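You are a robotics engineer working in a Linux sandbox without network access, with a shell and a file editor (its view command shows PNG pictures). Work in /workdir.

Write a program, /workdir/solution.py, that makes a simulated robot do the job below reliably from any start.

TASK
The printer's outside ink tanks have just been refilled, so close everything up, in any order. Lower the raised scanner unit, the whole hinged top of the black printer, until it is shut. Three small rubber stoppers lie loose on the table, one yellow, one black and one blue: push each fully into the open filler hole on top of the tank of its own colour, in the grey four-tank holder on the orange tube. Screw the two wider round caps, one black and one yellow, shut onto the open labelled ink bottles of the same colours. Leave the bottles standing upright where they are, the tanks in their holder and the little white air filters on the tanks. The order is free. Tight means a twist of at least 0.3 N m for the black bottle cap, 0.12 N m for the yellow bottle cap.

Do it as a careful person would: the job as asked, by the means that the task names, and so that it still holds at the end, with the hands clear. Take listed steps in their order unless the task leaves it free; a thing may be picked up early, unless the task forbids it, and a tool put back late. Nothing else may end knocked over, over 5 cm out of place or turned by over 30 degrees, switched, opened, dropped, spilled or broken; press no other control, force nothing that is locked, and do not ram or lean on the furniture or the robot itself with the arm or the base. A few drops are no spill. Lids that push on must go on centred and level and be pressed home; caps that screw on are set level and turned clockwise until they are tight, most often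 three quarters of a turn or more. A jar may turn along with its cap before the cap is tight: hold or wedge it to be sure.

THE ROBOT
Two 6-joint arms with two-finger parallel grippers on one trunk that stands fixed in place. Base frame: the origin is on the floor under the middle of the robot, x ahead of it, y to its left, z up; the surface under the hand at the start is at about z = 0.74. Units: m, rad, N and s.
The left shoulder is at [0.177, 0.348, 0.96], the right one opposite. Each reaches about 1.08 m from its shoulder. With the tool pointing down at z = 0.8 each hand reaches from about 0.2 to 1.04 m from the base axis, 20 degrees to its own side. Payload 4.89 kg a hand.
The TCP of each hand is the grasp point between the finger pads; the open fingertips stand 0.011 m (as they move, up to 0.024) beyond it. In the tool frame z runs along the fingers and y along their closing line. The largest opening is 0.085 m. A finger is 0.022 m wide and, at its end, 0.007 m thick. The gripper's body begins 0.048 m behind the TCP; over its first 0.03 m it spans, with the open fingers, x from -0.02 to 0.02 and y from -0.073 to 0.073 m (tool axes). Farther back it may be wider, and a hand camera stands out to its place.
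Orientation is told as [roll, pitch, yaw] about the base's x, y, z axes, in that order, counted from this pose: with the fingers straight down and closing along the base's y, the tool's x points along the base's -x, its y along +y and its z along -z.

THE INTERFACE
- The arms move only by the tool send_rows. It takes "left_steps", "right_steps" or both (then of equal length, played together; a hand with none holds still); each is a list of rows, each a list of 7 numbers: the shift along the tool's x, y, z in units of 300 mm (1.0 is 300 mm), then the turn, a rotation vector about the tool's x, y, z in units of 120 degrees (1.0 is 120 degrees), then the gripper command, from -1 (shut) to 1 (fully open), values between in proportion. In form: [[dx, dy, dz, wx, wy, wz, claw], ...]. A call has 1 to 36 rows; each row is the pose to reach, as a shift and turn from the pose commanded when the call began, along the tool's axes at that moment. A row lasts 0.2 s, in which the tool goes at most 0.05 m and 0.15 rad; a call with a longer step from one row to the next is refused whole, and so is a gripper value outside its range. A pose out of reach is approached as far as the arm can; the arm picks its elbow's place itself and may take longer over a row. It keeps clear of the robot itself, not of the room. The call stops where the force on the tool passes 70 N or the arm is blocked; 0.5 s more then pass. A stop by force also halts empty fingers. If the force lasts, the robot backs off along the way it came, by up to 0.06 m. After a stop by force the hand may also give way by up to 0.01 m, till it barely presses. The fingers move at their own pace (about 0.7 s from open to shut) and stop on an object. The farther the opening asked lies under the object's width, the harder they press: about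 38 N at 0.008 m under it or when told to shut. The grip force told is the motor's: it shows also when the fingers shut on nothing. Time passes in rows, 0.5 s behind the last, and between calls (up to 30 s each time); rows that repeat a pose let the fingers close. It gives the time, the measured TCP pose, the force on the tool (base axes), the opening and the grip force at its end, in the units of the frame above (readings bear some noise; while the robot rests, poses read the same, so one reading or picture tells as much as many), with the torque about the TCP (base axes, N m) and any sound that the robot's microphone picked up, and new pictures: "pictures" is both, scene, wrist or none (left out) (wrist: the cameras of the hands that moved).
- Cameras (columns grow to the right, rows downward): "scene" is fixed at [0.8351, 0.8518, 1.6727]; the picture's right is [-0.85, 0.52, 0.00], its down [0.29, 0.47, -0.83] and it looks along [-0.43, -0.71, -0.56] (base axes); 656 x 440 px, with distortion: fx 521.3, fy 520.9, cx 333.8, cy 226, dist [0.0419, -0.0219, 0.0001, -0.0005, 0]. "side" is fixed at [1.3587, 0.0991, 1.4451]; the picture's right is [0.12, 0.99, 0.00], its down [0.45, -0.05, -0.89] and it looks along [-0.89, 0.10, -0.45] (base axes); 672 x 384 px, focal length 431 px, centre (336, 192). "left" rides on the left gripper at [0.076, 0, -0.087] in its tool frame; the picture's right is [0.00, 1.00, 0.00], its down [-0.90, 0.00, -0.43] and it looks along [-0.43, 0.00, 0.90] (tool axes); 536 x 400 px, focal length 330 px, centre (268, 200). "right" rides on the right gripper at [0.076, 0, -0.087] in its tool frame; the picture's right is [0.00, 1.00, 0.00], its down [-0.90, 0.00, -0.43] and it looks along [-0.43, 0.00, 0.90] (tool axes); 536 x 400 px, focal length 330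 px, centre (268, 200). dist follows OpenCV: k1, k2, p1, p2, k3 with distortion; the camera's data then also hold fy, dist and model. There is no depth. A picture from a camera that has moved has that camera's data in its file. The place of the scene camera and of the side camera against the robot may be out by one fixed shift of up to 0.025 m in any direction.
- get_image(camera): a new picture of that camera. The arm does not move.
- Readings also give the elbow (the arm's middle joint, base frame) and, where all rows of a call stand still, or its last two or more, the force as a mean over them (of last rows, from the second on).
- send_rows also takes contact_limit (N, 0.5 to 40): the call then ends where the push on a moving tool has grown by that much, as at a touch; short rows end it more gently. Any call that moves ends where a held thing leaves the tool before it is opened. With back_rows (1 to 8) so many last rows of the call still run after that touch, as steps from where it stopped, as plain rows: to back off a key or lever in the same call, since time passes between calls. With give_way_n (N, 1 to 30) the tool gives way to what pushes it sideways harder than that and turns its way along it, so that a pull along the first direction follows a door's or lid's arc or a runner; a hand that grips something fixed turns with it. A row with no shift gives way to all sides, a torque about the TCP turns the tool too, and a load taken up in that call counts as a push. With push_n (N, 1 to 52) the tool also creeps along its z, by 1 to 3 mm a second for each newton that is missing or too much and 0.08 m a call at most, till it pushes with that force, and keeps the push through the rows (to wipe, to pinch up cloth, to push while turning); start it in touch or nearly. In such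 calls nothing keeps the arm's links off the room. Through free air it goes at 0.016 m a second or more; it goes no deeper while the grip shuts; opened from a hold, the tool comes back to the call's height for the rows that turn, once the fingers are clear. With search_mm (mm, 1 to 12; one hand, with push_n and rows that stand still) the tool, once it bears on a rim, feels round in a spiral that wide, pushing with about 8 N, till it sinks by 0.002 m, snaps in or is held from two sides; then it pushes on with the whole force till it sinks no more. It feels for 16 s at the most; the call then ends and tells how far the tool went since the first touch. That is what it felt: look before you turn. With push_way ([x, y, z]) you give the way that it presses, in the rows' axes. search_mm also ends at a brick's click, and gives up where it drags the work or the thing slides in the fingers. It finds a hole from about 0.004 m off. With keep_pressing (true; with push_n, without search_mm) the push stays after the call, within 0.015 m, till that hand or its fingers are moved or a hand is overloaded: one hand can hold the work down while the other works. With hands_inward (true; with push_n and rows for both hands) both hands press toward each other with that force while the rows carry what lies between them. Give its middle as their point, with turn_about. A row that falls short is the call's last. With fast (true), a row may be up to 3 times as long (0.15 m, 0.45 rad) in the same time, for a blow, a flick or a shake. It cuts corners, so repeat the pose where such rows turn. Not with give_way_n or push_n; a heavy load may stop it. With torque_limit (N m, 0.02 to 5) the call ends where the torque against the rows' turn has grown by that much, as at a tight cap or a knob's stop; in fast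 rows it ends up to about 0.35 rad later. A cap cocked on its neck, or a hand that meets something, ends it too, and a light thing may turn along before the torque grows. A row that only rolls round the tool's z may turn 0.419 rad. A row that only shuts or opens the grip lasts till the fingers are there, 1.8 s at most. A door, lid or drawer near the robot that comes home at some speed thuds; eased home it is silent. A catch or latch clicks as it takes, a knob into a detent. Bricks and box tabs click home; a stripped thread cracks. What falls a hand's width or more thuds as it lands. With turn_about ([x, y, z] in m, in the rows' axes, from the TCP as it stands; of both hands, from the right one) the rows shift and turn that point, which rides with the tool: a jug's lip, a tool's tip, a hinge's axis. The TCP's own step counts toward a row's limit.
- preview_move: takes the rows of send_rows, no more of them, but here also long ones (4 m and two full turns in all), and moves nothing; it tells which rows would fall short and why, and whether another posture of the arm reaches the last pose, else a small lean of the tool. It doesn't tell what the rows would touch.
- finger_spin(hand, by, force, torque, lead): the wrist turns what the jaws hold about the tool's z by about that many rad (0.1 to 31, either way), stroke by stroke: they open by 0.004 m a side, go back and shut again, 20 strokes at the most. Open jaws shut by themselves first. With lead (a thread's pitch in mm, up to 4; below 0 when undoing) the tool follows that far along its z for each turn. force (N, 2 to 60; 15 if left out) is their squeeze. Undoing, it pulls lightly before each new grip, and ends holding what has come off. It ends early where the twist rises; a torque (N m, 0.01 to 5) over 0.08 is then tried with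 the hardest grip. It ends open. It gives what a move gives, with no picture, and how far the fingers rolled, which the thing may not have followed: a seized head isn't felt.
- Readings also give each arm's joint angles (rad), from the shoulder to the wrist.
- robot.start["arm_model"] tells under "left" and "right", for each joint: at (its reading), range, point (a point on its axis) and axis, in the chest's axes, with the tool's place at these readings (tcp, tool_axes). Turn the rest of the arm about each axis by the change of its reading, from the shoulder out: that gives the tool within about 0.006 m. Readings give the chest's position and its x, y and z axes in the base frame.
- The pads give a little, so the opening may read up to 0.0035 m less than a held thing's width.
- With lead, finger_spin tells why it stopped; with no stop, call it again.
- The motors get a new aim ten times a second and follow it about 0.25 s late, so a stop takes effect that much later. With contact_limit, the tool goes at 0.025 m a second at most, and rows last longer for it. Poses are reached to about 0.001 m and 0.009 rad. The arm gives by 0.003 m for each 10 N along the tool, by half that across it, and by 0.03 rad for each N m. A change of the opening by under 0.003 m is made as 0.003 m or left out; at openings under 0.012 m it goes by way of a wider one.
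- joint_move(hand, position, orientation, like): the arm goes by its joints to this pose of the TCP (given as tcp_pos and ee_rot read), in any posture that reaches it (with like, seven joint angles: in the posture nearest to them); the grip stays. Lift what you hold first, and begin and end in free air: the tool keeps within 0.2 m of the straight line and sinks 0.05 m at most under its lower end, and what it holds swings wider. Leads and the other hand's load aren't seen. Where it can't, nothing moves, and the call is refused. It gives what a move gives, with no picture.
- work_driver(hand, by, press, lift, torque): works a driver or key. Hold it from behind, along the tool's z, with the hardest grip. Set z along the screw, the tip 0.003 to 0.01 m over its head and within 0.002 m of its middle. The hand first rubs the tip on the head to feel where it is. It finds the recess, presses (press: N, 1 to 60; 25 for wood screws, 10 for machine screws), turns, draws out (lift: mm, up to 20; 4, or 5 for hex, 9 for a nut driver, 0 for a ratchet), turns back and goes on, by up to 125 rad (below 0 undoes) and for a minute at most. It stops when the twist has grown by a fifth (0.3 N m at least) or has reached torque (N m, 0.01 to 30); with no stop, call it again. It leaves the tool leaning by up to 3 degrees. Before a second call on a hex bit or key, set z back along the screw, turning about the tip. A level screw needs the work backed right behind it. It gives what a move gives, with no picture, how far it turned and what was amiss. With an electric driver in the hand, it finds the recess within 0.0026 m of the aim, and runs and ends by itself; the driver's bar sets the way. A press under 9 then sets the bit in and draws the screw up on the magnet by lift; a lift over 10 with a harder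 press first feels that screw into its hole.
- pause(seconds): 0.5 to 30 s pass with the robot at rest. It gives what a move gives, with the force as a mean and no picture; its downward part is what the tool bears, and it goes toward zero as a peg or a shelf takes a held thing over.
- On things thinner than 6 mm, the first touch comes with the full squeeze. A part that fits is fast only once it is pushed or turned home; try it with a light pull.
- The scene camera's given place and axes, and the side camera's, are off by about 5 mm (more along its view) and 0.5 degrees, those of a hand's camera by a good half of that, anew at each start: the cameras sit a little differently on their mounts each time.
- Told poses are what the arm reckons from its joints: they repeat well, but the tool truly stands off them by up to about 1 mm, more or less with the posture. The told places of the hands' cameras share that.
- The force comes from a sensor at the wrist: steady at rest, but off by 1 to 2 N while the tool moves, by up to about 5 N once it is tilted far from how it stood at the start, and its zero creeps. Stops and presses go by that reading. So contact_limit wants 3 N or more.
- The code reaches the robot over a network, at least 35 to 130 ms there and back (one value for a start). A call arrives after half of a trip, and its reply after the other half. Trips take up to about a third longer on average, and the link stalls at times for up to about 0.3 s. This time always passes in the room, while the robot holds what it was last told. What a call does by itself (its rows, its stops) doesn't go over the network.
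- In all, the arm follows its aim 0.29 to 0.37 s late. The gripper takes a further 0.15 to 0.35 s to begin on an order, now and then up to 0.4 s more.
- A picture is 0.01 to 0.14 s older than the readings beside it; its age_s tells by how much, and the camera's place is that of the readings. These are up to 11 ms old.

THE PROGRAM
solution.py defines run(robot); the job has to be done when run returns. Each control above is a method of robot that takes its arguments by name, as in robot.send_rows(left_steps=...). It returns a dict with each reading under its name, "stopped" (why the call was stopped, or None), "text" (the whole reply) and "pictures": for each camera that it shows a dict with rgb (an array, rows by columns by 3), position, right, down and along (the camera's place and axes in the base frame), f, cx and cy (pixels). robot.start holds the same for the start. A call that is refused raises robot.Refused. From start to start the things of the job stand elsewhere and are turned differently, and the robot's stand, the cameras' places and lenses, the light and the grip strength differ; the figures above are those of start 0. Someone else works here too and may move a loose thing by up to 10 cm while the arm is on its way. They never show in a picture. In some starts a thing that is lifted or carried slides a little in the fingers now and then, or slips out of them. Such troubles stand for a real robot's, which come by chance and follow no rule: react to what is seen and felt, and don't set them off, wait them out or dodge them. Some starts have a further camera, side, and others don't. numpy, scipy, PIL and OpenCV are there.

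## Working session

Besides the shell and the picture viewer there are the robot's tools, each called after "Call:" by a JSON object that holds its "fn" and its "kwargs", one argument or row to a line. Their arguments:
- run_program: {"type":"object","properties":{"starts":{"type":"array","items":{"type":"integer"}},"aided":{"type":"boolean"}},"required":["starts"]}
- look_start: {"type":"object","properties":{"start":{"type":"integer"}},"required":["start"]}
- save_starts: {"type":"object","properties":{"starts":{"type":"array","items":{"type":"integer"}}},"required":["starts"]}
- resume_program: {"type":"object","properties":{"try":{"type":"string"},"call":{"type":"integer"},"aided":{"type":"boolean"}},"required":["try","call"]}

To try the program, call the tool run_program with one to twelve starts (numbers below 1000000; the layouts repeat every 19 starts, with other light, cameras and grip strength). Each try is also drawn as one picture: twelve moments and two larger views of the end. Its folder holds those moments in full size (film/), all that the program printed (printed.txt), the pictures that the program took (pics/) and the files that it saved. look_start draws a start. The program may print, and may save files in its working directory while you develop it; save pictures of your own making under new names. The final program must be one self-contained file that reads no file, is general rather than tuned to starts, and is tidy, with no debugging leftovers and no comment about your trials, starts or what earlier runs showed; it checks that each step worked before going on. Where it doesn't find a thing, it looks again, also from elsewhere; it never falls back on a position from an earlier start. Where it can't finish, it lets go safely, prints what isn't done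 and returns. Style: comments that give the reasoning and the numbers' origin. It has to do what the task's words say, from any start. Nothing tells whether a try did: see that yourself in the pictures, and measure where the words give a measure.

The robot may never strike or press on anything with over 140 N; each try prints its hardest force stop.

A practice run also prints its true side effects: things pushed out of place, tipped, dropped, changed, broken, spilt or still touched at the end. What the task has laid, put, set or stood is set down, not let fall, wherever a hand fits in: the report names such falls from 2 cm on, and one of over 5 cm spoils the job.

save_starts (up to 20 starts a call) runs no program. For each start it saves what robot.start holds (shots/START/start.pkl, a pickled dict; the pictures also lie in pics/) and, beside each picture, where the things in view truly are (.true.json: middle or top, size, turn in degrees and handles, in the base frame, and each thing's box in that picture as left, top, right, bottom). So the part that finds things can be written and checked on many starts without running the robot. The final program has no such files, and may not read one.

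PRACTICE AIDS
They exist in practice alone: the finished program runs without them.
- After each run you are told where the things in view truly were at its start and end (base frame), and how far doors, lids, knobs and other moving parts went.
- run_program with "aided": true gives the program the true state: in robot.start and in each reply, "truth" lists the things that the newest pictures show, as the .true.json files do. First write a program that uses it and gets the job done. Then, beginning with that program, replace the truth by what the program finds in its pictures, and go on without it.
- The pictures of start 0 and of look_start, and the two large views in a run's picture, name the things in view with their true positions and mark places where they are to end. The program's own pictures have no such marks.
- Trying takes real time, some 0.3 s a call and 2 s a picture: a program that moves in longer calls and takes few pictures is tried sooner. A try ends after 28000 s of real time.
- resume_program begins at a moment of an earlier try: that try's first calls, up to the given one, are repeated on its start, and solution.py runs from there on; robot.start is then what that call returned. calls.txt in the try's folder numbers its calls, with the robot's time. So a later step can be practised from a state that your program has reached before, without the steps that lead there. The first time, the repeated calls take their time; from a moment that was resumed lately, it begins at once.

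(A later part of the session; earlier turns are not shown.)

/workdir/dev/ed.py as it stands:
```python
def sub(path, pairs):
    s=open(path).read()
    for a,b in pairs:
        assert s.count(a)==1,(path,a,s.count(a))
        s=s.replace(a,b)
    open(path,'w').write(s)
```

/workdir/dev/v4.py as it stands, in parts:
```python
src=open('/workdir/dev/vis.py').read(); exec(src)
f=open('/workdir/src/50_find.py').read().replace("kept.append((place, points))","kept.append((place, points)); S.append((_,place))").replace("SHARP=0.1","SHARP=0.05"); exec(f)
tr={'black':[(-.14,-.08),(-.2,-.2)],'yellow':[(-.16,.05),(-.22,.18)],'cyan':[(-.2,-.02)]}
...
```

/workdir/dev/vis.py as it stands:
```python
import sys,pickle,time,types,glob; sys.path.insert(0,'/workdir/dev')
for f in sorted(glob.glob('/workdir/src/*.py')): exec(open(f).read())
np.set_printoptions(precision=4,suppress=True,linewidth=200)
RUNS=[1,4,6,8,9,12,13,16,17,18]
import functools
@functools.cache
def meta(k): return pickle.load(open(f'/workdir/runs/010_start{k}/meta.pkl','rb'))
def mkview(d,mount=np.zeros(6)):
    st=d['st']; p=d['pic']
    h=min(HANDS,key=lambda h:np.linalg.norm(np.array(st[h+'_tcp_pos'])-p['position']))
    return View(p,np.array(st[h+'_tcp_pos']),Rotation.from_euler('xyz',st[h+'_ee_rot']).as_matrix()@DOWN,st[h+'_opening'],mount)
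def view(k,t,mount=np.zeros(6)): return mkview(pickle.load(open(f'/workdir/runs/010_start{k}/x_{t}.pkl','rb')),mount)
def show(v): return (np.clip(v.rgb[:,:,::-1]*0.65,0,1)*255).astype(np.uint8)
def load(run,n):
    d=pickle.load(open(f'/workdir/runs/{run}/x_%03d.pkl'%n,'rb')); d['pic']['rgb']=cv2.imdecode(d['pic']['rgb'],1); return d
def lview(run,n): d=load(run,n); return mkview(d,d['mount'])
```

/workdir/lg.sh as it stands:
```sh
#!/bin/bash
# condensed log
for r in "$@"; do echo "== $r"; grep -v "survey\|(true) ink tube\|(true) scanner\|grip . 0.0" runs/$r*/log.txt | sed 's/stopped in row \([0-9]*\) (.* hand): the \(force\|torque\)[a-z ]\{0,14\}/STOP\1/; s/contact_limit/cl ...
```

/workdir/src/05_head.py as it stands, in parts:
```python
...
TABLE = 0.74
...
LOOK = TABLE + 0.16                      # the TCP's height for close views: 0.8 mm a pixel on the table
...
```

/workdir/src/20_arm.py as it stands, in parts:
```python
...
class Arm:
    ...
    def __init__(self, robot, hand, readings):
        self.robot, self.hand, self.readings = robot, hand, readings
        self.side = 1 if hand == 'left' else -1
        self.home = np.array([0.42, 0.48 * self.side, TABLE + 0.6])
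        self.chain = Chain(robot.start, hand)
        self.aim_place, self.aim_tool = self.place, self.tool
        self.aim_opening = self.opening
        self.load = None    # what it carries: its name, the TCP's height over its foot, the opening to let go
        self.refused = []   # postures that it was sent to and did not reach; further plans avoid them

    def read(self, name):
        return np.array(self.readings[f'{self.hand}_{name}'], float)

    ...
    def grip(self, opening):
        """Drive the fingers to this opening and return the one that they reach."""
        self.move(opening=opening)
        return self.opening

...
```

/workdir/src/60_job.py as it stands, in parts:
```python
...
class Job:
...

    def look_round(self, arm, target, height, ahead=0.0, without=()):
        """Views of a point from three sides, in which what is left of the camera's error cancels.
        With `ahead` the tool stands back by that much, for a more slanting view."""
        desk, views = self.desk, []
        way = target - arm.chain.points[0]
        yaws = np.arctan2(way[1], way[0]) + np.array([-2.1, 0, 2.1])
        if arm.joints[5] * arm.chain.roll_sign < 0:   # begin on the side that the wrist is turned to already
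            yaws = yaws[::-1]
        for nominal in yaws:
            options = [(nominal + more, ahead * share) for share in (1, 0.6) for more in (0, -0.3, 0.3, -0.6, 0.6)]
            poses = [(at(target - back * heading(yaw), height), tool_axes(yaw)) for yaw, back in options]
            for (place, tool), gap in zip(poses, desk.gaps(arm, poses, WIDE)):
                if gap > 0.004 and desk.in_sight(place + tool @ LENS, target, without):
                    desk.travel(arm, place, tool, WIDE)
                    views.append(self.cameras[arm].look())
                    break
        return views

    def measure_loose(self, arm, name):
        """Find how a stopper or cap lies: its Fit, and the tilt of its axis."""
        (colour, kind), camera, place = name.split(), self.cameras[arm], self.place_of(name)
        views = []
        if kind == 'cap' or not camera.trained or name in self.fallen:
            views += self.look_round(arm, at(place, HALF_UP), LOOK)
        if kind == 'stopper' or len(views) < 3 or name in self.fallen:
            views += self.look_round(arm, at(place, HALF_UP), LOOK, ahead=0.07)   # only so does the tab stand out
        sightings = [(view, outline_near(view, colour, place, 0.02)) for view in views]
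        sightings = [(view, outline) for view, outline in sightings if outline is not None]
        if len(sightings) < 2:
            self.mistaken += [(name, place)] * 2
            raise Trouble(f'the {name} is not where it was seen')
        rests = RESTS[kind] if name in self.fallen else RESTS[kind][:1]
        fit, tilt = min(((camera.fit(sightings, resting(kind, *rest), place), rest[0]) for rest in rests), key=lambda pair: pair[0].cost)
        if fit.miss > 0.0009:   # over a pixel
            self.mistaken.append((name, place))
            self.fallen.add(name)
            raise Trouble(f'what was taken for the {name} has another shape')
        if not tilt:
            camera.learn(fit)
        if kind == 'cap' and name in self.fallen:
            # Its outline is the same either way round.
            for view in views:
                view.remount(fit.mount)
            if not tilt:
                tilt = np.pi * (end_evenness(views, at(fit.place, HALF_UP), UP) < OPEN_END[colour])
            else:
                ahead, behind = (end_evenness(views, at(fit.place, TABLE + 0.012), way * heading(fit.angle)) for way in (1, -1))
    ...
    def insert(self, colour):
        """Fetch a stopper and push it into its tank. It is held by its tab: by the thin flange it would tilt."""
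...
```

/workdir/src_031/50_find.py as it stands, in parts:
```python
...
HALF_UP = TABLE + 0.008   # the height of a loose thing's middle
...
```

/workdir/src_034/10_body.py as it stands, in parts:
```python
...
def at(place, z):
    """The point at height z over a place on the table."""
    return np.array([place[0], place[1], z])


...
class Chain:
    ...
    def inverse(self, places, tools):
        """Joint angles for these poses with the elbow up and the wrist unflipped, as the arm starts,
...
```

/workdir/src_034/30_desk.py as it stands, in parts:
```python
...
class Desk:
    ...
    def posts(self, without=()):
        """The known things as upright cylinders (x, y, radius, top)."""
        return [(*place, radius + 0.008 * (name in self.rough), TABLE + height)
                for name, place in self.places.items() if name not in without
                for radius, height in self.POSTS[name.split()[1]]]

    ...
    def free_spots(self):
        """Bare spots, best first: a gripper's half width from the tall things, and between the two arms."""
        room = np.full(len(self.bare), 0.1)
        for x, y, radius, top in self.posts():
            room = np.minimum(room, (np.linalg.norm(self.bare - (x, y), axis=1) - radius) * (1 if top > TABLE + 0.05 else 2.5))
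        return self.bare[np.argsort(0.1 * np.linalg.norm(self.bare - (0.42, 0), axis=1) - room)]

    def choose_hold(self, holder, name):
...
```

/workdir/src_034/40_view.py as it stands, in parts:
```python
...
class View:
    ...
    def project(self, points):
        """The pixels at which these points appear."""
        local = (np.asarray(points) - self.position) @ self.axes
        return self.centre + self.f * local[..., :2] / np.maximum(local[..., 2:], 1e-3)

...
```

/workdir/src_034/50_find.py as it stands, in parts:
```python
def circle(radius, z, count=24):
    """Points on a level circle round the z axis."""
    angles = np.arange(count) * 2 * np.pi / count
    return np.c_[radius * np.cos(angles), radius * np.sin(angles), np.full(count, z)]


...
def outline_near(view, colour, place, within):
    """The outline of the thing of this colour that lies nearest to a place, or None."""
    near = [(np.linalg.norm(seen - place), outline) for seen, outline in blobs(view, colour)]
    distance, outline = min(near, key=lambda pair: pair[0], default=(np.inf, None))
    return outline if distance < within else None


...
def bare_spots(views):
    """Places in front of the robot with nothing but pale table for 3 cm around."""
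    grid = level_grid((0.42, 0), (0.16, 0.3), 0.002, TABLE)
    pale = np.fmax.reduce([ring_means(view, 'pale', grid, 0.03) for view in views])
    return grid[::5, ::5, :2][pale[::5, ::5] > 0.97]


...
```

View /workdir/v/a.png

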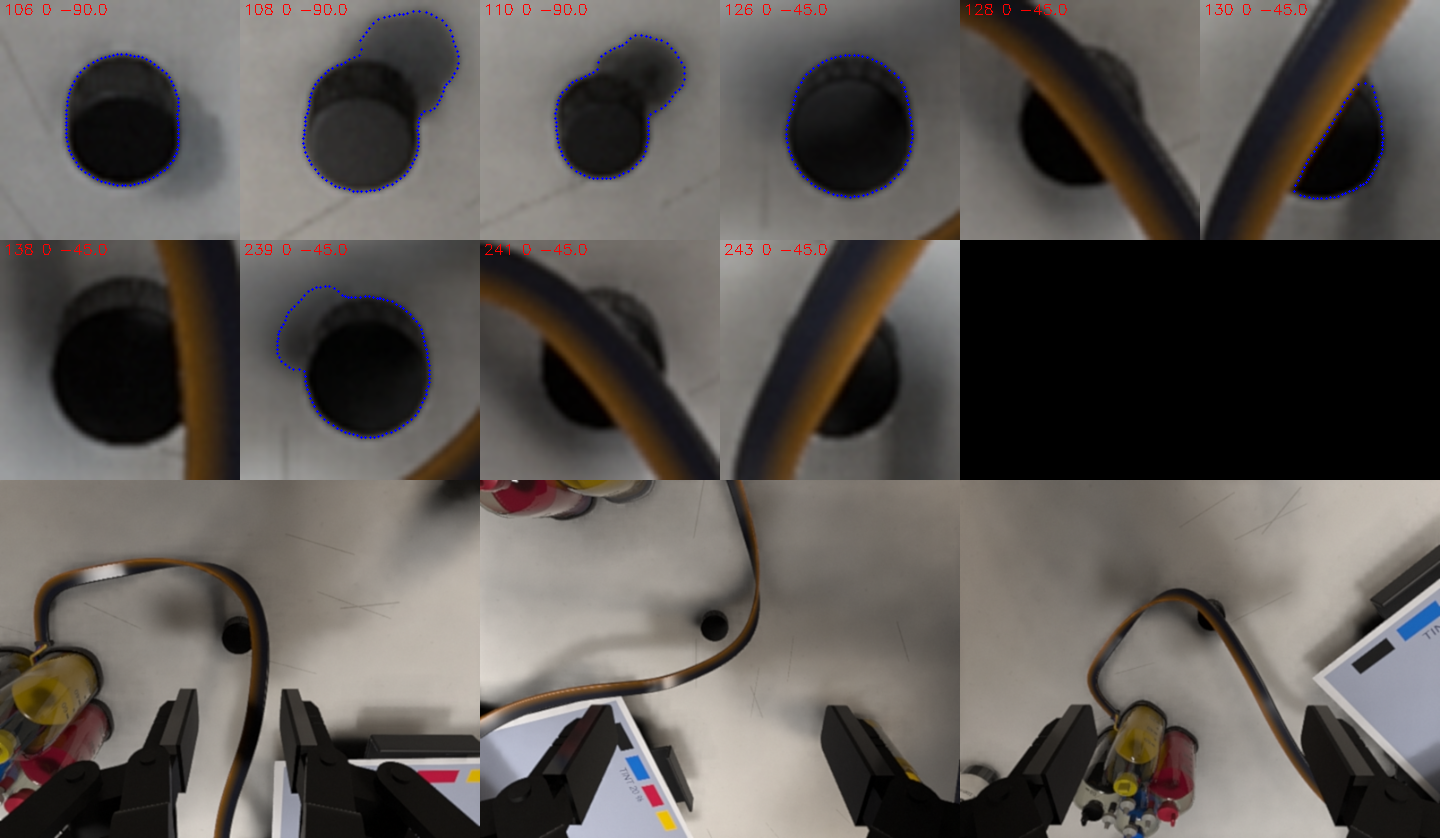

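```bash
cd /workdir && grep -h "ink tube" runs/037_start37/log.txt | head -12; python - <<'EOF'
exec(open('/workdir/dev/vis.py').read())
for run,n in (('037_start37',138),('037_start37',241),('037_start31',3),('037_start36',3)):
    d=load(run,n)
    T=[t for t in d['truth'] if t['name']=='cyan ink tank'][0]['centre']
    print(run,T,[t for t in d['truth'] if 'tube' in t['name']])
ims=[]
for run in ('037_start37','037_start31','037_start36'):
    ims.append(np.hstack([cv2.resize(load(run,n)['pic']['rgb'][:,:,::-1],(402,300)) for n in sorted(int(f[-7:-4]) for f in glob.glob(f'runs/{run}/x_*'))[:4]]))
cv2.imwrite('v/a.png',np.vstack(ims))
EOF
```

```text
 426.6 #239    (true) ink tube [0.522, 0.061, 0.826] tilt None None
037_start37 [0.504, -0.102, 0.782] [{'name': 'ink tube', 'centre': [0.519, 0.062, 0.819], 'corners': [[0.727, 0.169, 0.882], [0.728, 0.188, 0.881], [0.377, 0.047, 0.749], [0.425, -0.072, 0.743]], 'top_z': 0.889}]
037_start37 [0.504, -0.102, 0.782] [{'name': 'ink tube', 'centre': [0.522, 0.061, 0.826], 'corners': [[0.727, 0.169, 0.88], [0.728, 0.188, 0.881], [0.383, 0.047, 0.751], [0.419, -0.071, 0.743]], 'top_z': 0.897}]
037_start31 [0.652, -0.102, 0.782] []
037_start36 [0.553, -0.002, 0.782] []
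```

View /workdir/v/a.png

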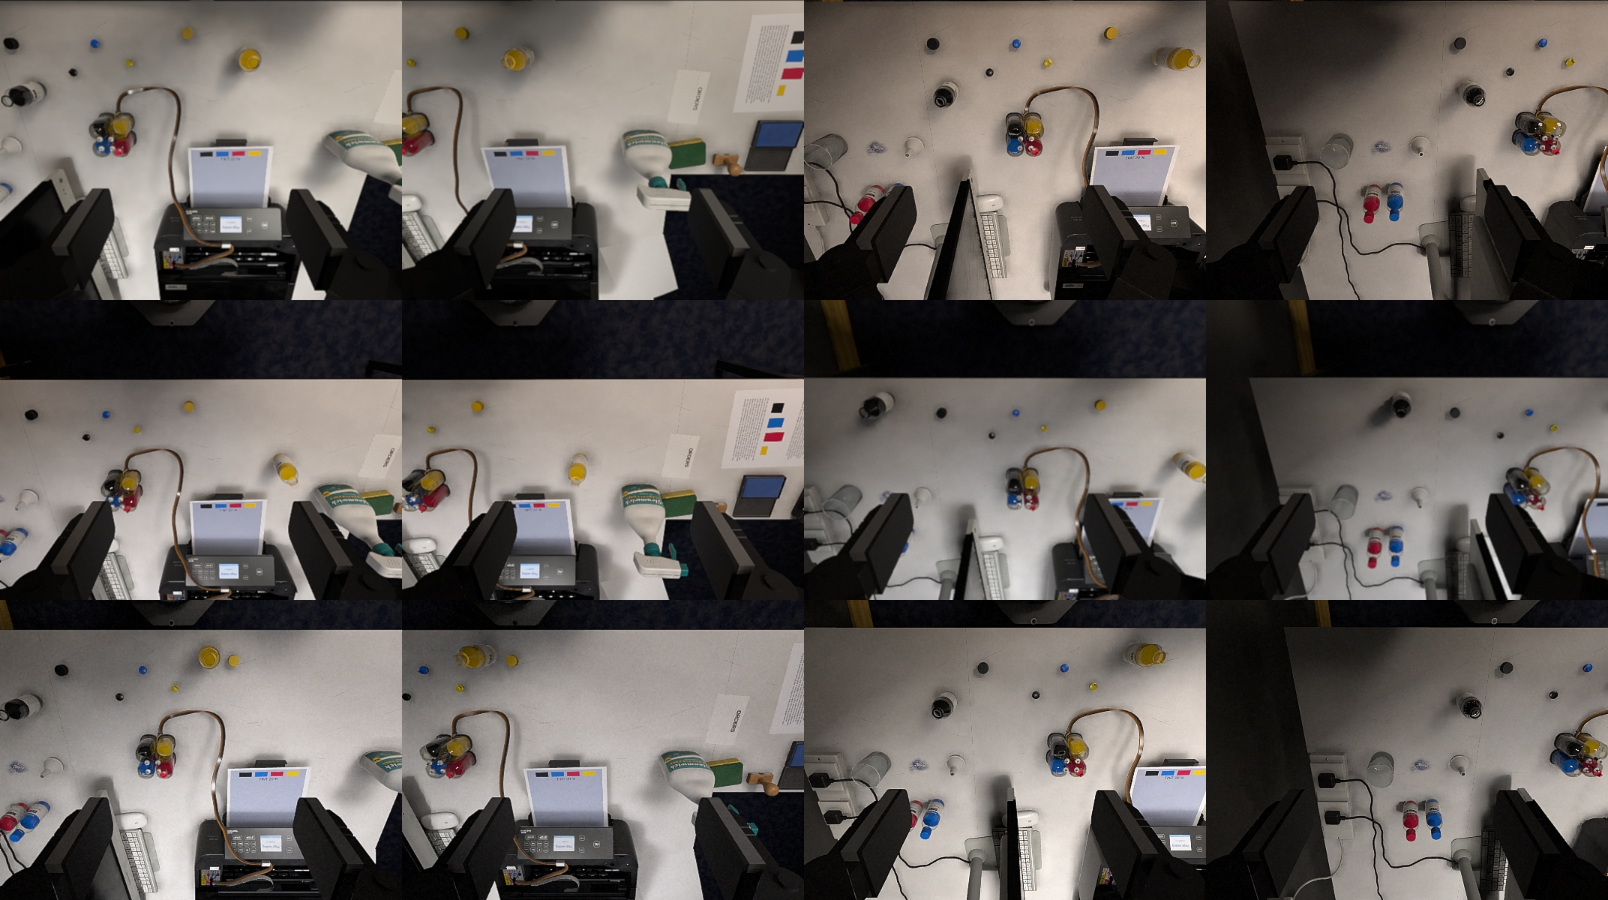

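```bash
cd /workdir && python - <<'EOF'
import sys; sys.path.insert(0,'dev')
from ed import sub
sub('src/50_find.py',[('''    """Places in front of the robot with nothing but pale table for 3 cm around."""
''','''    """Places in front of the robot with nothing but pale table for 3 cm around. All views must agree,
    since the tube hangs in the air and covers other places in each."""
'''),('np.fmax.reduce','np.fmin.reduce')])
sub('src/60_job.py',[
('''    def look_round(self, arm, target, height, ahead=0.0, without=()):
        """Views of a point from three sides, in which what is left of the camera's error cancels.
        With `ahead` the tool stands back by that much, for a more slanting view."""''',
'''    def look_round(self, arm, target, height, ahead=0.0, turned=0.0, without=()):
        """Views of a point from three sides, in which what is left of the camera's error cancels.
        With `ahead` the tool stands back by that much, for a more slanting view; `turned` shifts the sides."""'''),
('''np.arctan2(way[1], way[0]) + np.array''','''np.arctan2(way[1], way[0]) + turned + np.array'''),
('''        views = []
        if kind == 'cap' or not camera.trained or name in self.fallen:
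            views += self.look_round(arm, at(place, HALF_UP), LOOK)
        if kind == 'stopper' or len(views) < 3 or name in self.fallen:
            views += self.look_round(arm, at(place, HALF_UP), LOOK, ahead=0.07)   # only so does the tab stand out
        sightings = [(view, outline_near(view, colour, place, 0.02)) for view in views]
        sightings = [(view, outline) for view, outline in sightings if outline is not None]
''','''        # Steep views place a thing best, but only in slanting ones does a tab stand out. It takes both to
        # tell how a thing has fallen or how the camera sits, and more if the tube or a bottle is in the way.
        steep, slanting, between = (0.0, 0.0), (0.07, 0.0), (0.07, 1.05)
        both = name in self.fallen or (kind == 'stopper' and not camera.trained)
        views, sightings = [], []
        for way in (steep, slanting, between) if both or kind == 'cap' else (slanting, steep, between):
            for view in self.look_round(arm, at(place, HALF_UP), LOOK, *way):
                views.append(view)
                outline = outline_near(view, colour, place, 0.02)
                if outline is not None:
                    sightings.append((view, outline))
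            if len(sightings) >= 3 + both:
                break
'''),
('''            self.fallen.add(name)
            arm.grip(opening)
''','''            self.fallen.add(name)
            arm.refused.append(arm.chain.inverse(grasp, tool)[0][0])
            arm.grip(opening)
''')])
sub('src/20_arm.py',[('# postures that it was sent to and did not reach; further plans avoid them','# postures that it did not reach or in which a grasp failed; further plans avoid them')])
EOF
cat > dev/v17.py <<'EOF'
exec(open('/workdir/dev/vis.py').read())
ims=[]
for run in sorted(glob.glob('/workdir/runs/037_*')+glob.glob('/workdir/runs/032_*')):
    run=run.split('/')[-1]
    ns=sorted(int(f[-7:-4]) for f in glob.glob(f'/workdir/runs/{run}/x_*'))[:4]
    vs=[lview(run,n) for n in ns]
    b=bare_spots(vs)
    im=show(vs[0])
    for p in vs[0].project(np.c_[b,np.full(len(b),TABLE)]): cv2.circle(im,tuple(p.astype(int)),1,(0,0,255),-1)
    print(run,len(b)); ims.append(cv2.resize(im[:260],(402,195)))
ims+=[0*ims[0]]*(-len(ims)%4)
cv2.imwrite('/workdir/v/a.png',np.vstack([np.hstack(ims[i:i+4]) for i in range(0,len(ims),4)]))
EOF
python dev/v17.py | tr '\n' ' '
```

```text
032_start24 996 032_start26 829 032_start27 1066 032_start28 1015 032_start29 1096 032_start30 1038 037_start31 950 037_start32 1029 037_start33 883 037_start34 1072 037_start35 841 037_start36 1085 037_start37 946 037_start38 1126 
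```

View /workdir/v/a.png

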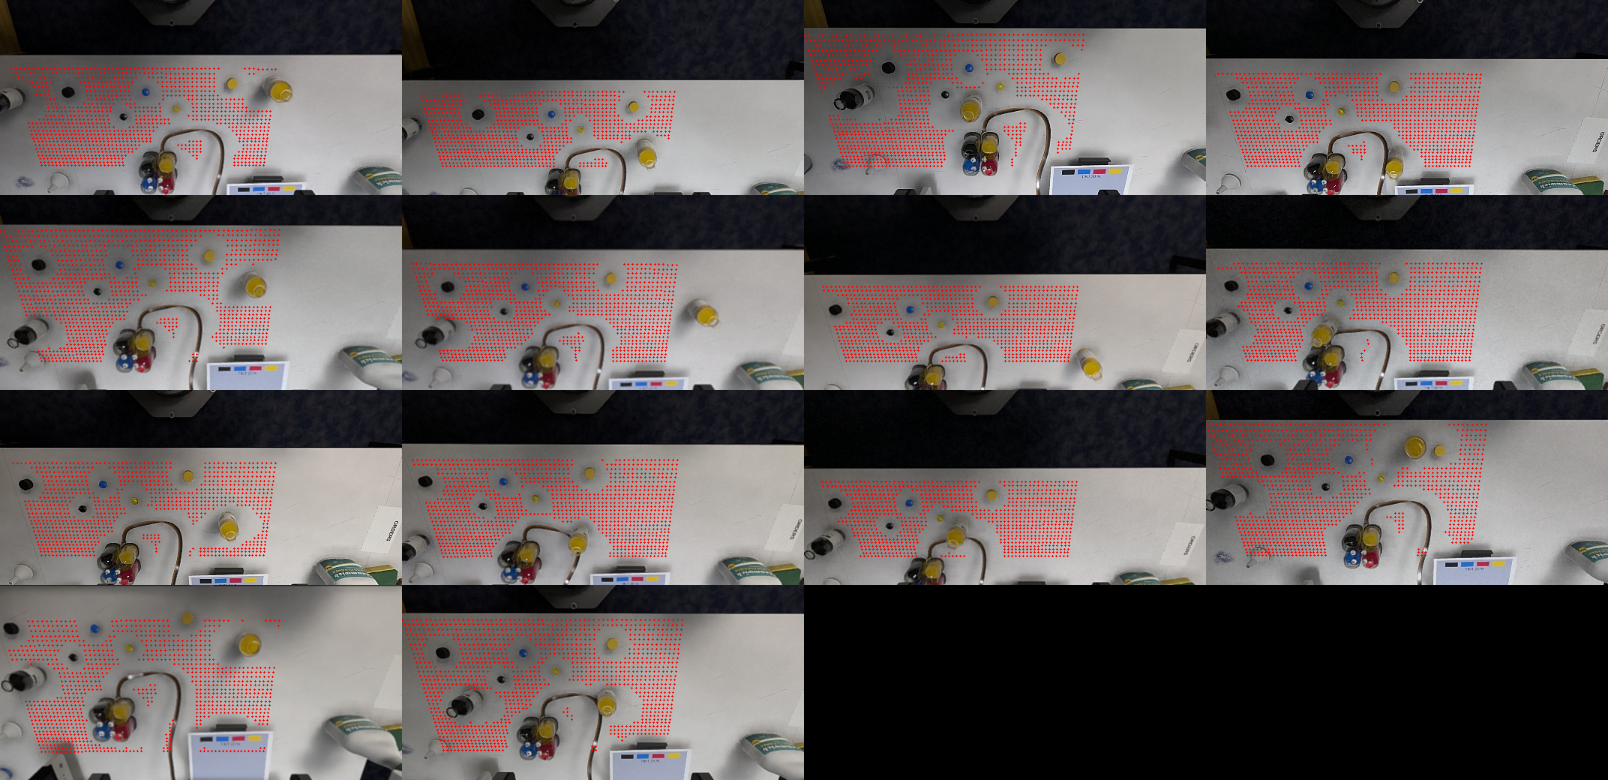

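```bash
cd /workdir && python - <<'EOF'
import sys; sys.path.insert(0,'dev')
from ed import sub
sub('src/30_desk.py',[('''        """Bare spots, best first: a gripper's half width from the tall things, and between the two arms."""
        room = np.full(len(self.bare), 0.1)
        for x, y, radius, top in self.posts():
            room = np.minimum(room, (np.linalg.norm(self.bare - (x, y), axis=1) - radius) * (1 if top > TABLE + 0.05 else 2.5))
        return self.bare[np.argsort(0.1 * np.linalg.norm(self.bare - (0.42, 0), axis=1) - room)]
''','''        """Bare spots, best first: a gripper's half width from the tall things, between the two arms, and
        halfway from the table's edge to the holder. Beside that are the tube's loop and white things that pass for table."""
        spots = self.bare[self.bare[:, 0] < self.holder[0] - 0.09]
        room = np.full(len(spots), 0.1)
        for x, y, radius, top in self.posts():
            room = np.minimum(room, (np.linalg.norm(spots - (x, y), axis=1) - radius) * (1 if top > TABLE + 0.05 else 2.5))
        return spots[np.argsort(np.hypot(0.25 * (spots[:, 0] - self.holder[0] + 0.15), 0.1 * spots[:, 1]) - room)]
''')])
EOF
./build.sh dev; bash mock.sh 2>&1 | tail -22; cat src/*.py dev/hook.py dev/x34.py > solution.py
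```

```text
1524 solution.py
0: t 396 pics 49 cpu 4 ok []
2: t 445 pics 62 cpu 4 ok ['aside yellow stopper']
4: t 432 pics 56 cpu 4 ok ['aside black cap']
6: t 449 pics 62 cpu 3 ok ['aside cyan stopper']
8: t 517 pics 79 cpu 4 ok ['aside black stopper', 'aside yellow stopper', 'aside yellow cap']
10: t 397 pics 49 cpu 3 ok []
12: t 397 pics 49 cpu 3 ok []
14: t 402 pics 49 cpu 3 ok []
16: t 430 pics 62 cpu 3 ok ['aside yellow stopper']
18: t 433 pics 56 cpu 4 ok ['aside black cap']
1: t 438 pics 56 cpu 6 ok ['aside black cap']
3: t 396 pics 49 cpu 5 ok []
5: t 396 pics 49 cpu 4 ok []
7: t 394 pics 49 cpu 3 ok []
9: t 400 pics 49 cpu 3 ok []
11: t 397 pics 49 cpu 3 ok []
13: t 438 pics 62 cpu 3 ok ['aside yellow stopper']
15: t 402 pics 49 cpu 3 ok []
17: t 426 pics 56 cpu 4 ok ['aside yellow cap']
```

Call:
{"fn": "run_program", "kwargs": {
  "starts": [39,40,41,42],
  "aided": true
}}

```text
start 39: the program ran to its end; ended at 983 s after 565 calls; force stops 0; side effects: none; picture: runs/038_start39/film.png
truly, at the start (base frame, m): scanner unit middle [0.954, 0.19, 0.987], turned to 31.3 degrees (shut 0.0, open 50.0); cyan tank stopper middle [0.33, -0.1, 0.748], turned -90.0 degrees; cyan ink tank middle [0.553, -0.102, 0.782], turned -90.0 degrees; yellow tank stopper middle [0.37, -0.03, 0.748], turned -90.0 degrees; yellow ink tank middle [0.508, -0.058, 0.782], turned -90.0 degrees; black tank stopper middle [0.39, -0.16, 0.748], turned -90.0 degrees; black ink tank middle [0.508, -0.102, 0.782], turned -90.0 degrees; black ink bottle middle [0.357, -0.483, 0.801], turned -66.0 degrees; yellow ink bottle middle [0.377, 0.326, 0.801], turned 31.0 degrees
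truly, at the end (base frame, m): scanner unit middle [0.954, 0.19, 0.987], turned to 31.3 degrees (shut 0.0, open 50.0); cyan tank stopper middle [0.553, -0.102, 0.825], turned -95.0 degrees; cyan ink tank middle [0.553, -0.102, 0.782], turned -90.0 degrees; yellow tank stopper middle [0.508, -0.059, 0.825], turned -95.0 degrees; yellow ink tank middle [0.508, -0.059, 0.782], turned -90.0 degrees; black ink tank middle [0.508, -0.102, 0.782], turned -90.0 degrees; black ink bottle middle [0.357, -0.483, 0.801], turned -66.0 degrees; yellow ink bottle middle [0.377, 0.326, 0.801], turned 31.0 degrees; air filter middle [0.519, -0.093, 0.83], turned -90.0 degrees; air filter middle [0.52, -0.069, 0.83], turned -90.0 degrees; air filter middle [0.542, -0.093, 0.83], turned -90.0 degrees; air filter middle [0.542, -0.068, 0.83], turned -90.0 degrees; magenta tank stopper middle [0.553, -0.058, 0.825], turned -90.0 degrees; magenta ink tank middle [0.553, -0.058, 0.782], turned -90.0 degrees; ink tank holder middle [0.53, -0.08, 0.746], turned -90.0 degrees; computer power button middle [0.628, -0.206, 0.826], slid to -0.0 (shut 0.0, open 0.002)
truly, parts that move: scanner unit turns from 0 (shut) to 50 (open) degrees: 31.3 at the start, 31.3 to 31.3 on the way, 31.3 at the end; spray bottle trigger turns from 0 (shut) to 20 (open) degrees: -0 at the start, -0 to -0 on the way, -0 at the end; computer power button slides from 0 (shut) to 2 (open) mm: -0 at the start, -0 to -0 on the way, -0 at the end
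left ['black']

start 40: the program ran to its end; ended at 1910 s after 1053 calls; force stops 0; side effects: none; picture: runs/038_start40/film.png
truly, at the start (base frame, m): scanner unit middle [1.004, 0.19, 0.987], turned to 31.3 degrees (shut 0.0, open 50.0); cyan tank stopper middle [0.38, -0.1, 0.748], turned -90.0 degrees; cyan ink tank middle [0.603, -0.102, 0.782], turned -90.0 degrees; yellow tank stopper middle [0.42, -0.03, 0.748], turned -90.0 degrees; yellow ink tank middle [0.558, -0.058, 0.782], turned -90.0 degrees; black tank stopper middle [0.44, -0.16, 0.748], turned -90.0 degrees; black ink tank middle [0.558, -0.102, 0.782], turned -90.0 degrees; black ink bottle middle [0.44, -0.451, 0.801], turned 130.0 degrees; yellow ink bottle middle [0.426, 0.031, 0.801], turned -120.0 degrees
truly, at the end (base frame, m): scanner unit middle [1.004, 0.19, 0.987], turned to 31.3 degrees (shut 0.0, open 50.0); cyan tank stopper middle [0.557, -0.098, 0.825], turned -94.0 degrees; cyan ink tank middle [0.602, -0.1, 0.782], turned -91.0 degrees; yellow tank stopper middle [0.559, -0.055, 0.825], turned -97.0 degrees; yellow ink tank middle [0.559, -0.055, 0.782], turned -91.0 degrees; black tank stopper middle [0.399, -0.094, 0.748], turned -40.0 degrees; black ink tank middle [0.557, -0.098, 0.782], turned -91.0 degrees; black ink bottle middle [0.44, -0.451, 0.801], turned 130.0 degrees; yellow ink bottle middle [0.426, 0.031, 0.801], turned -120.0 degrees; air filter middle [0.568, -0.088, 0.83], turned -91.0 degrees; air filter middle [0.57, -0.065, 0.83], turned -91.0 degrees; air filter middle [0.591, -0.09, 0.83], turned -91.0 degrees; air filter middle [0.591, -0.066, 0.83], turned -91.0 degrees; magenta tank stopper middle [0.603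, -0.056, 0.825], turned -91.0 degrees; black bottle cap middle [0.38, -0.28, 0.748], turned -90.0 degrees; magenta ink tank middle [0.603, -0.056, 0.782], turned -91.0 degrees
truly, parts that move: scanner unit turns from 0 (shut) to 50 (open) degrees: 31.3 at the start, 31.3 to 31.3 on the way, 31.3 at the end; spray bottle trigger turns from 0 (shut) to 20 (open) degrees: -0 at the start, -0 to -0 on the way, -0 at the end; scan key slides from 0 (shut) to 1 (open) mm: -0 at the start, -0 to -0 on the way, -0 at the end; stop key slides from 0 (shut) to 1 (open) mm: -0 at the start, -0 to -0 on the way, -0 at the end; control panel turns from 0 (shut) to 72 (open) degrees: 57 at the start, 57 to 57 on the way, 57 at the end; power key slides from 0 (shut) to 1 (open) mm: -0 at the start, -0 to -0 on the way, -0 at the end
left ['cyan', 'black']

start 41: the program ran to its end; ended at 1610 s after 880 calls; force stops 1, the hardest at 111 N; side effects: black tank/cap is still touched; picture: runs/038_start41/film.png
truly, at the start (base frame, m): scanner unit middle [0.904, 0.239, 0.987], turned to 31.3 degrees (shut 0.0, open 50.0); cyan tank stopper middle [0.28, -0.05, 0.748], turned -90.0 degrees; cyan ink tank middle [0.502, -0.052, 0.782], turned -90.0 degrees; yellow tank stopper middle [0.32, 0.02, 0.748], turned -90.0 degrees; yellow ink tank middle [0.458, -0.008, 0.782], turned -90.0 degrees; black tank stopper middle [0.34, -0.11, 0.748], turned -90.0 degrees; black ink tank middle [0.458, -0.052, 0.782], turned -90.0 degrees; black ink bottle middle [0.399, -0.35, 0.801], turned 66.0 degrees; yellow ink bottle middle [0.359, 0.352, 0.801], turned -133.0 degrees; air filter middle [0.469, -0.042, 0.83], turned -90.0 degrees; air filter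 middle [0.491, -0.042, 0.83], turned -90.0 degrees; air filter middle [0.469, -0.018, 0.83], turned -90.0 degrees; air filter middle [0.491, -0.018, 0.83], turned -90.0 degrees
truly, at the end (base frame, m): scanner unit middle [0.904, 0.239, 0.987], turned to 31.3 degrees (shut 0.0, open 50.0); cyan tank stopper middle [0.463, -0.081, 0.749], turned 151.0 degrees; cyan ink tank middle [0.503, -0.052, 0.782], turned -90.0 degrees; yellow tank stopper middle [0.33, 0.006, 0.749], turned -75.0 degrees; yellow ink tank middle [0.458, -0.008, 0.782], turned -90.0 degrees; black ink tank middle [0.458, -0.052, 0.782], turned -90.0 degrees; black ink bottle middle [0.399, -0.35, 0.801], turned 66.0 degrees; yellow ink bottle middle [0.359, 0.352, 0.801], turned -133.0 degrees; air filter middle [0.469, -0.018, 0.83], turned -90.0 degrees; air filter middle [0.469, -0.042, 0.83], turned -90.0 degrees; air filter middle [0.491, -0.018, 0.83], turned -90.0 degrees; air filter middle [0.491, -0.042, 0.83], turned -90.0 degrees; magenta tank stopper middle [0.503, -0.008, 0.825], turned -90.0 degrees; magenta ink tank middle [0.503, -0.008, 0.782], turned -90.0 degrees; yellow bottle cap middle [0.26, 0.15, 0.748], turned -90.0 degrees; ink tank holder middle [0.48, -0.03, 0.746], turned -90.0 degrees
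truly, parts that move: scanner unit turns from 0 (shut) to 50 (open) degrees: 31.3 at the start, 31.3 to 31.3 on the way, 31.3 at the end; spray bottle trigger turns from 0 (shut) to 20 (open) degrees: -0 at the start, -0 to -0 on the way, -0 at the end; start key slides from 0 (shut) to 1 (open) mm: -0 at the start, -0 to -0 on the way, -0 at the end; feed key slides from 0 (shut) to 1 (open) mm: -0 at the start, -0 to -0 on the way, -0 at the end; mouse button slides from 0 (shut) to 1 (open) mm: -0 at the start, -0 to -0 on the way, -0 at the end; stop key slides from 0 (shut) to 1 (open) mm: -0 at the start, -0 to -0 on the way, -0 at the end; power key slides from 0 (shut) to 1 (open) mm: -0 at the start, -0 to -0 on the way, -0 at the end; scan key slides from 0 (shut) to 1 (open) mm: -0 at the start, -0 to -0 on the way, -0 at the end
left ['cyan', 'black', 'yellow']

start 42: the program ran to its end; ended at 990 s after 541 calls; force stops 0; side effects: black tank/cap on the floor; picture: runs/038_start42/film.png
truly, at the start (base frame, m): scanner unit middle [0.904, 0.239, 0.987], turned to 31.3 degrees (shut 0.0, open 50.0); cyan tank stopper middle [0.28, -0.05, 0.748], turned -90.0 degrees; cyan ink tank middle [0.502, -0.052, 0.782], turned -90.0 degrees; yellow tank stopper middle [0.32, 0.02, 0.748], turned -90.0 degrees; yellow ink tank middle [0.457, -0.008, 0.782], turned -90.0 degrees; black tank stopper middle [0.34, -0.11, 0.748], turned -90.0 degrees; black ink tank middle [0.457, -0.052, 0.782], turned -90.0 degrees; black ink bottle middle [0.45, -0.416, 0.801], turned 173.0 degrees; yellow ink bottle middle [0.42, 0.111, 0.801], turned -169.0 degrees; spray bottle trigger middle [0.505, 0.587, 0.965], turned to -0.0 degrees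 (shut 0.0, open 20.0); cyan bottle cap middle [0.659, -0.377, 0.858], turned -92.0 degrees; spray bottle middle [0.505, 0.55, 0.875], turned -90.0 degrees; computer screen middle [0.851, -0.148, 1.001], turned to -0.0 degrees (shut 0.0, open 20.0)
truly, at the end (base frame, m): scanner unit middle [0.904, 0.239, 0.987], turned to 31.3 degrees (shut 0.0, open 50.0); cyan tank stopper middle [0.536, -0.169, 0.749], turned 63.0 degrees; cyan ink tank middle [0.503, -0.052, 0.782], turned -90.0 degrees; yellow tank stopper middle [0.459, -0.008, 0.825], turned -95.0 degrees; yellow ink tank middle [0.459, -0.008, 0.782], turned -90.0 degrees; black tank stopper middle [0.132, -0.217, 0.009], turned -12.0 degrees; black ink tank middle [0.458, -0.052, 0.782], turned -90.0 degrees; black ink bottle middle [0.45, -0.416, 0.801], turned 173.0 degrees; yellow ink bottle middle [0.42, 0.111, 0.801], turned -169.0 degrees
truly, parts that move: scanner unit turns from 0 (shut) to 50 (open) degrees: 31.3 at the start, 31.3 to 31.3 on the way, 31.3 at the end; spray bottle trigger turns from 0 (shut) to 20 (open) degrees: -0 at the start, -0 to -0 on the way, -0 at the end; computer screen turns from 0 (shut) to 20 (open) degrees: -0 at the start, -0 to -0 on the way, -0 at the end; start key slides from 0 (shut) to 1 (open) mm: -0 at the start, -0 to -0 on the way, -0 at the end; feed key slides from 0 (shut) to 1 (open) mm: -0 at the start, -0 to -0 on the way, -0 at the end; stop key slides from 0 (shut) to 1 (open) mm: -0 at the start, -0 to -0 on the way, -0 at the end; power key slides from 0 (shut) to 1 (open) mm: -0 at the start, -0 to -0 on the way, -0 at the end; scan key slides from 0 (shut) to 1 (open) mm: -0 at the start, -0 to -0 on the way, -0 at the end
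left ['cyan', 'black']
```

```bash
cd /workdir && cat > lt.sh <<'EOF'
#!/bin/bash
# troubles only
for r in "$@"; do ./lg.sh $r | grep "==\|DROP\|TROUBLE\|(true)\|measured\|TIP_UP\|ASIDE\|force on\|snap" | sed 's/ mount .*//; s/tank stopper/st/; s/ \[0\.[0-9]*, 0\.[0-9]*\]$//; s/the left hand did not get to.*held thing.*/slip/' | cut -c1-140; done
EOF
chmod +x lt.sh; ./lt.sh 038_start41
```

```text
== 038_start41
 37.2 #24 measured left cyan stopper [0.2802, -0.0503] err [0.2, -0.3] angle -48 tilt 0
 53.8 #37 DROP at row 8 of 12 [ 0.4834 -0.055 0.8931]
 58.7 #39 TROUBLE slip
 62.5 #42 (true) cyan st [0.463, -0.081, 0.749] tilt 11
 130.6 #77 measured left black stopper [0.3403, -0.1103] err [0.3, -0.3] angle -139 tilt 0
 147.2 #89 DROP at row 1 of 10 [ 0.3369 -0.1133 0.88 ]
 150.8 #91 TROUBLE slip
 154.4 #94 (true) black st [0.347, -0.091, 0.749] tilt 50
 217.8 #129 measured left yellow stopper [0.3202, 0.0195] err [0.2, -0.5] angle 122 tilt 0
 237.1 #142 DROP at row 1 of 11 [0.3178 0.0233 0.88 ]
 240.0 #144 TROUBLE slip
 243.4 #147 (true) yellow st [0.256, 0.104, 0.749] tilt 50
 288.4 #174 TROUBLE the cyan stopper is not to be seen
 368.8 #218 measured left black stopper [0.3467, -0.0911] err [-0.3, -0.1] angle 172 tilt 50
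 368.8 #218 TIP_UP left black stopper
 391.2 #225 TROUBLE slip
 397.3 #228 (true) black st [0.305, -0.123, 0.745] tilt 145
 469.0 #269 measured left yellow stopper [0.2572, 0.1027] err [1.2, -1.3] angle 150 tilt 0
 494.2 #280 TROUBLE the fingers did not get hold of the yellow stopper
 543.4 #310 TROUBLE the cyan stopper is not to be seen
 623.6 #354 measured left black stopper [0.3058, -0.1233] err [0.8, -0.3] angle 23 tilt 145
 623.6 #354 TIP_UP left black stopper
 662.2 #367 (true) black st [0.32, -0.028, 0.749] tilt 50
 687.7 #383 TROUBLE the black stopper is not where it was seen
 764.3 #427 measured left yellow stopper [0.2571, 0.1028] err [1.1, -1.2] angle 160 tilt 0
 784.0 #435 TROUBLE the yellow stopper is no longer where it was
 831.9 #465 TROUBLE the cyan stopper is not to be seen
 910.9 #509 measured left black stopper [0.3203, -0.0274] err [0.3, 0.6] angle 88 tilt 50
 910.9 #509 TIP_UP left black stopper
 953.7 #523 (true) black st [0.318, 0.002, 0.748] tilt 0
 968.0 #533 measured left black stopper [0.3183, 0.0014] err [0.3, -0.6] angle 90 tilt 0
 999.5 #546 DROP at row 13 of 22 [ 0.4094 -0.0353 0.89 ]
1004.7 #548 TROUBLE slip
1008.5 #551 (true) black st [0.118, -0.013, 0.149] tilt 99
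1079.3 #592 measured left yellow stopper [0.2571, 0.1028] err [1.1, -1.2] angle 158 tilt 0
1104.1 #603 TROUBLE the fingers did not get hold of the yellow stopper
1153.0 #633 TROUBLE the cyan stopper is not to be seen
1234.1 #678 TROUBLE the black stopper is not where it was seen
1310.0 #722 measured left yellow stopper [0.2567, 0.1028] err [1.7, -1.2] angle 160 tilt 0
1339.1 #734 TROUBLE the fingers did not get hold of the yellow stopper
1389.3 #764 TROUBLE the cyan stopper is not to be seen
1452.1 #796 TROUBLE the left hand did not get to [0.47 0.59 0.9 ]: STOP12assed its limit at 111 N (the readings are from after the stop); th
1458.0 #800 (true) spray bottle trigger [0.499, 0.585, 0.965] tilt None None
1526.2 #839 measured left yellow stopper [0.2566, 0.1029] err [1.6, -1.1] angle 160 tilt 0
1543.9 #845 MOVE_ASIDE yellow stopper left
1564.1 #857 (true) yellow st [0.33, 0.006, 0.749] tilt 50
1578.6 #867 measured left yellow stopper [0.3313, 0.0048] err [1.3, -1.2] angle 129 tilt 0
1608.4 #879 TROUBLE the fingers did not get hold of the yellow stopper
```

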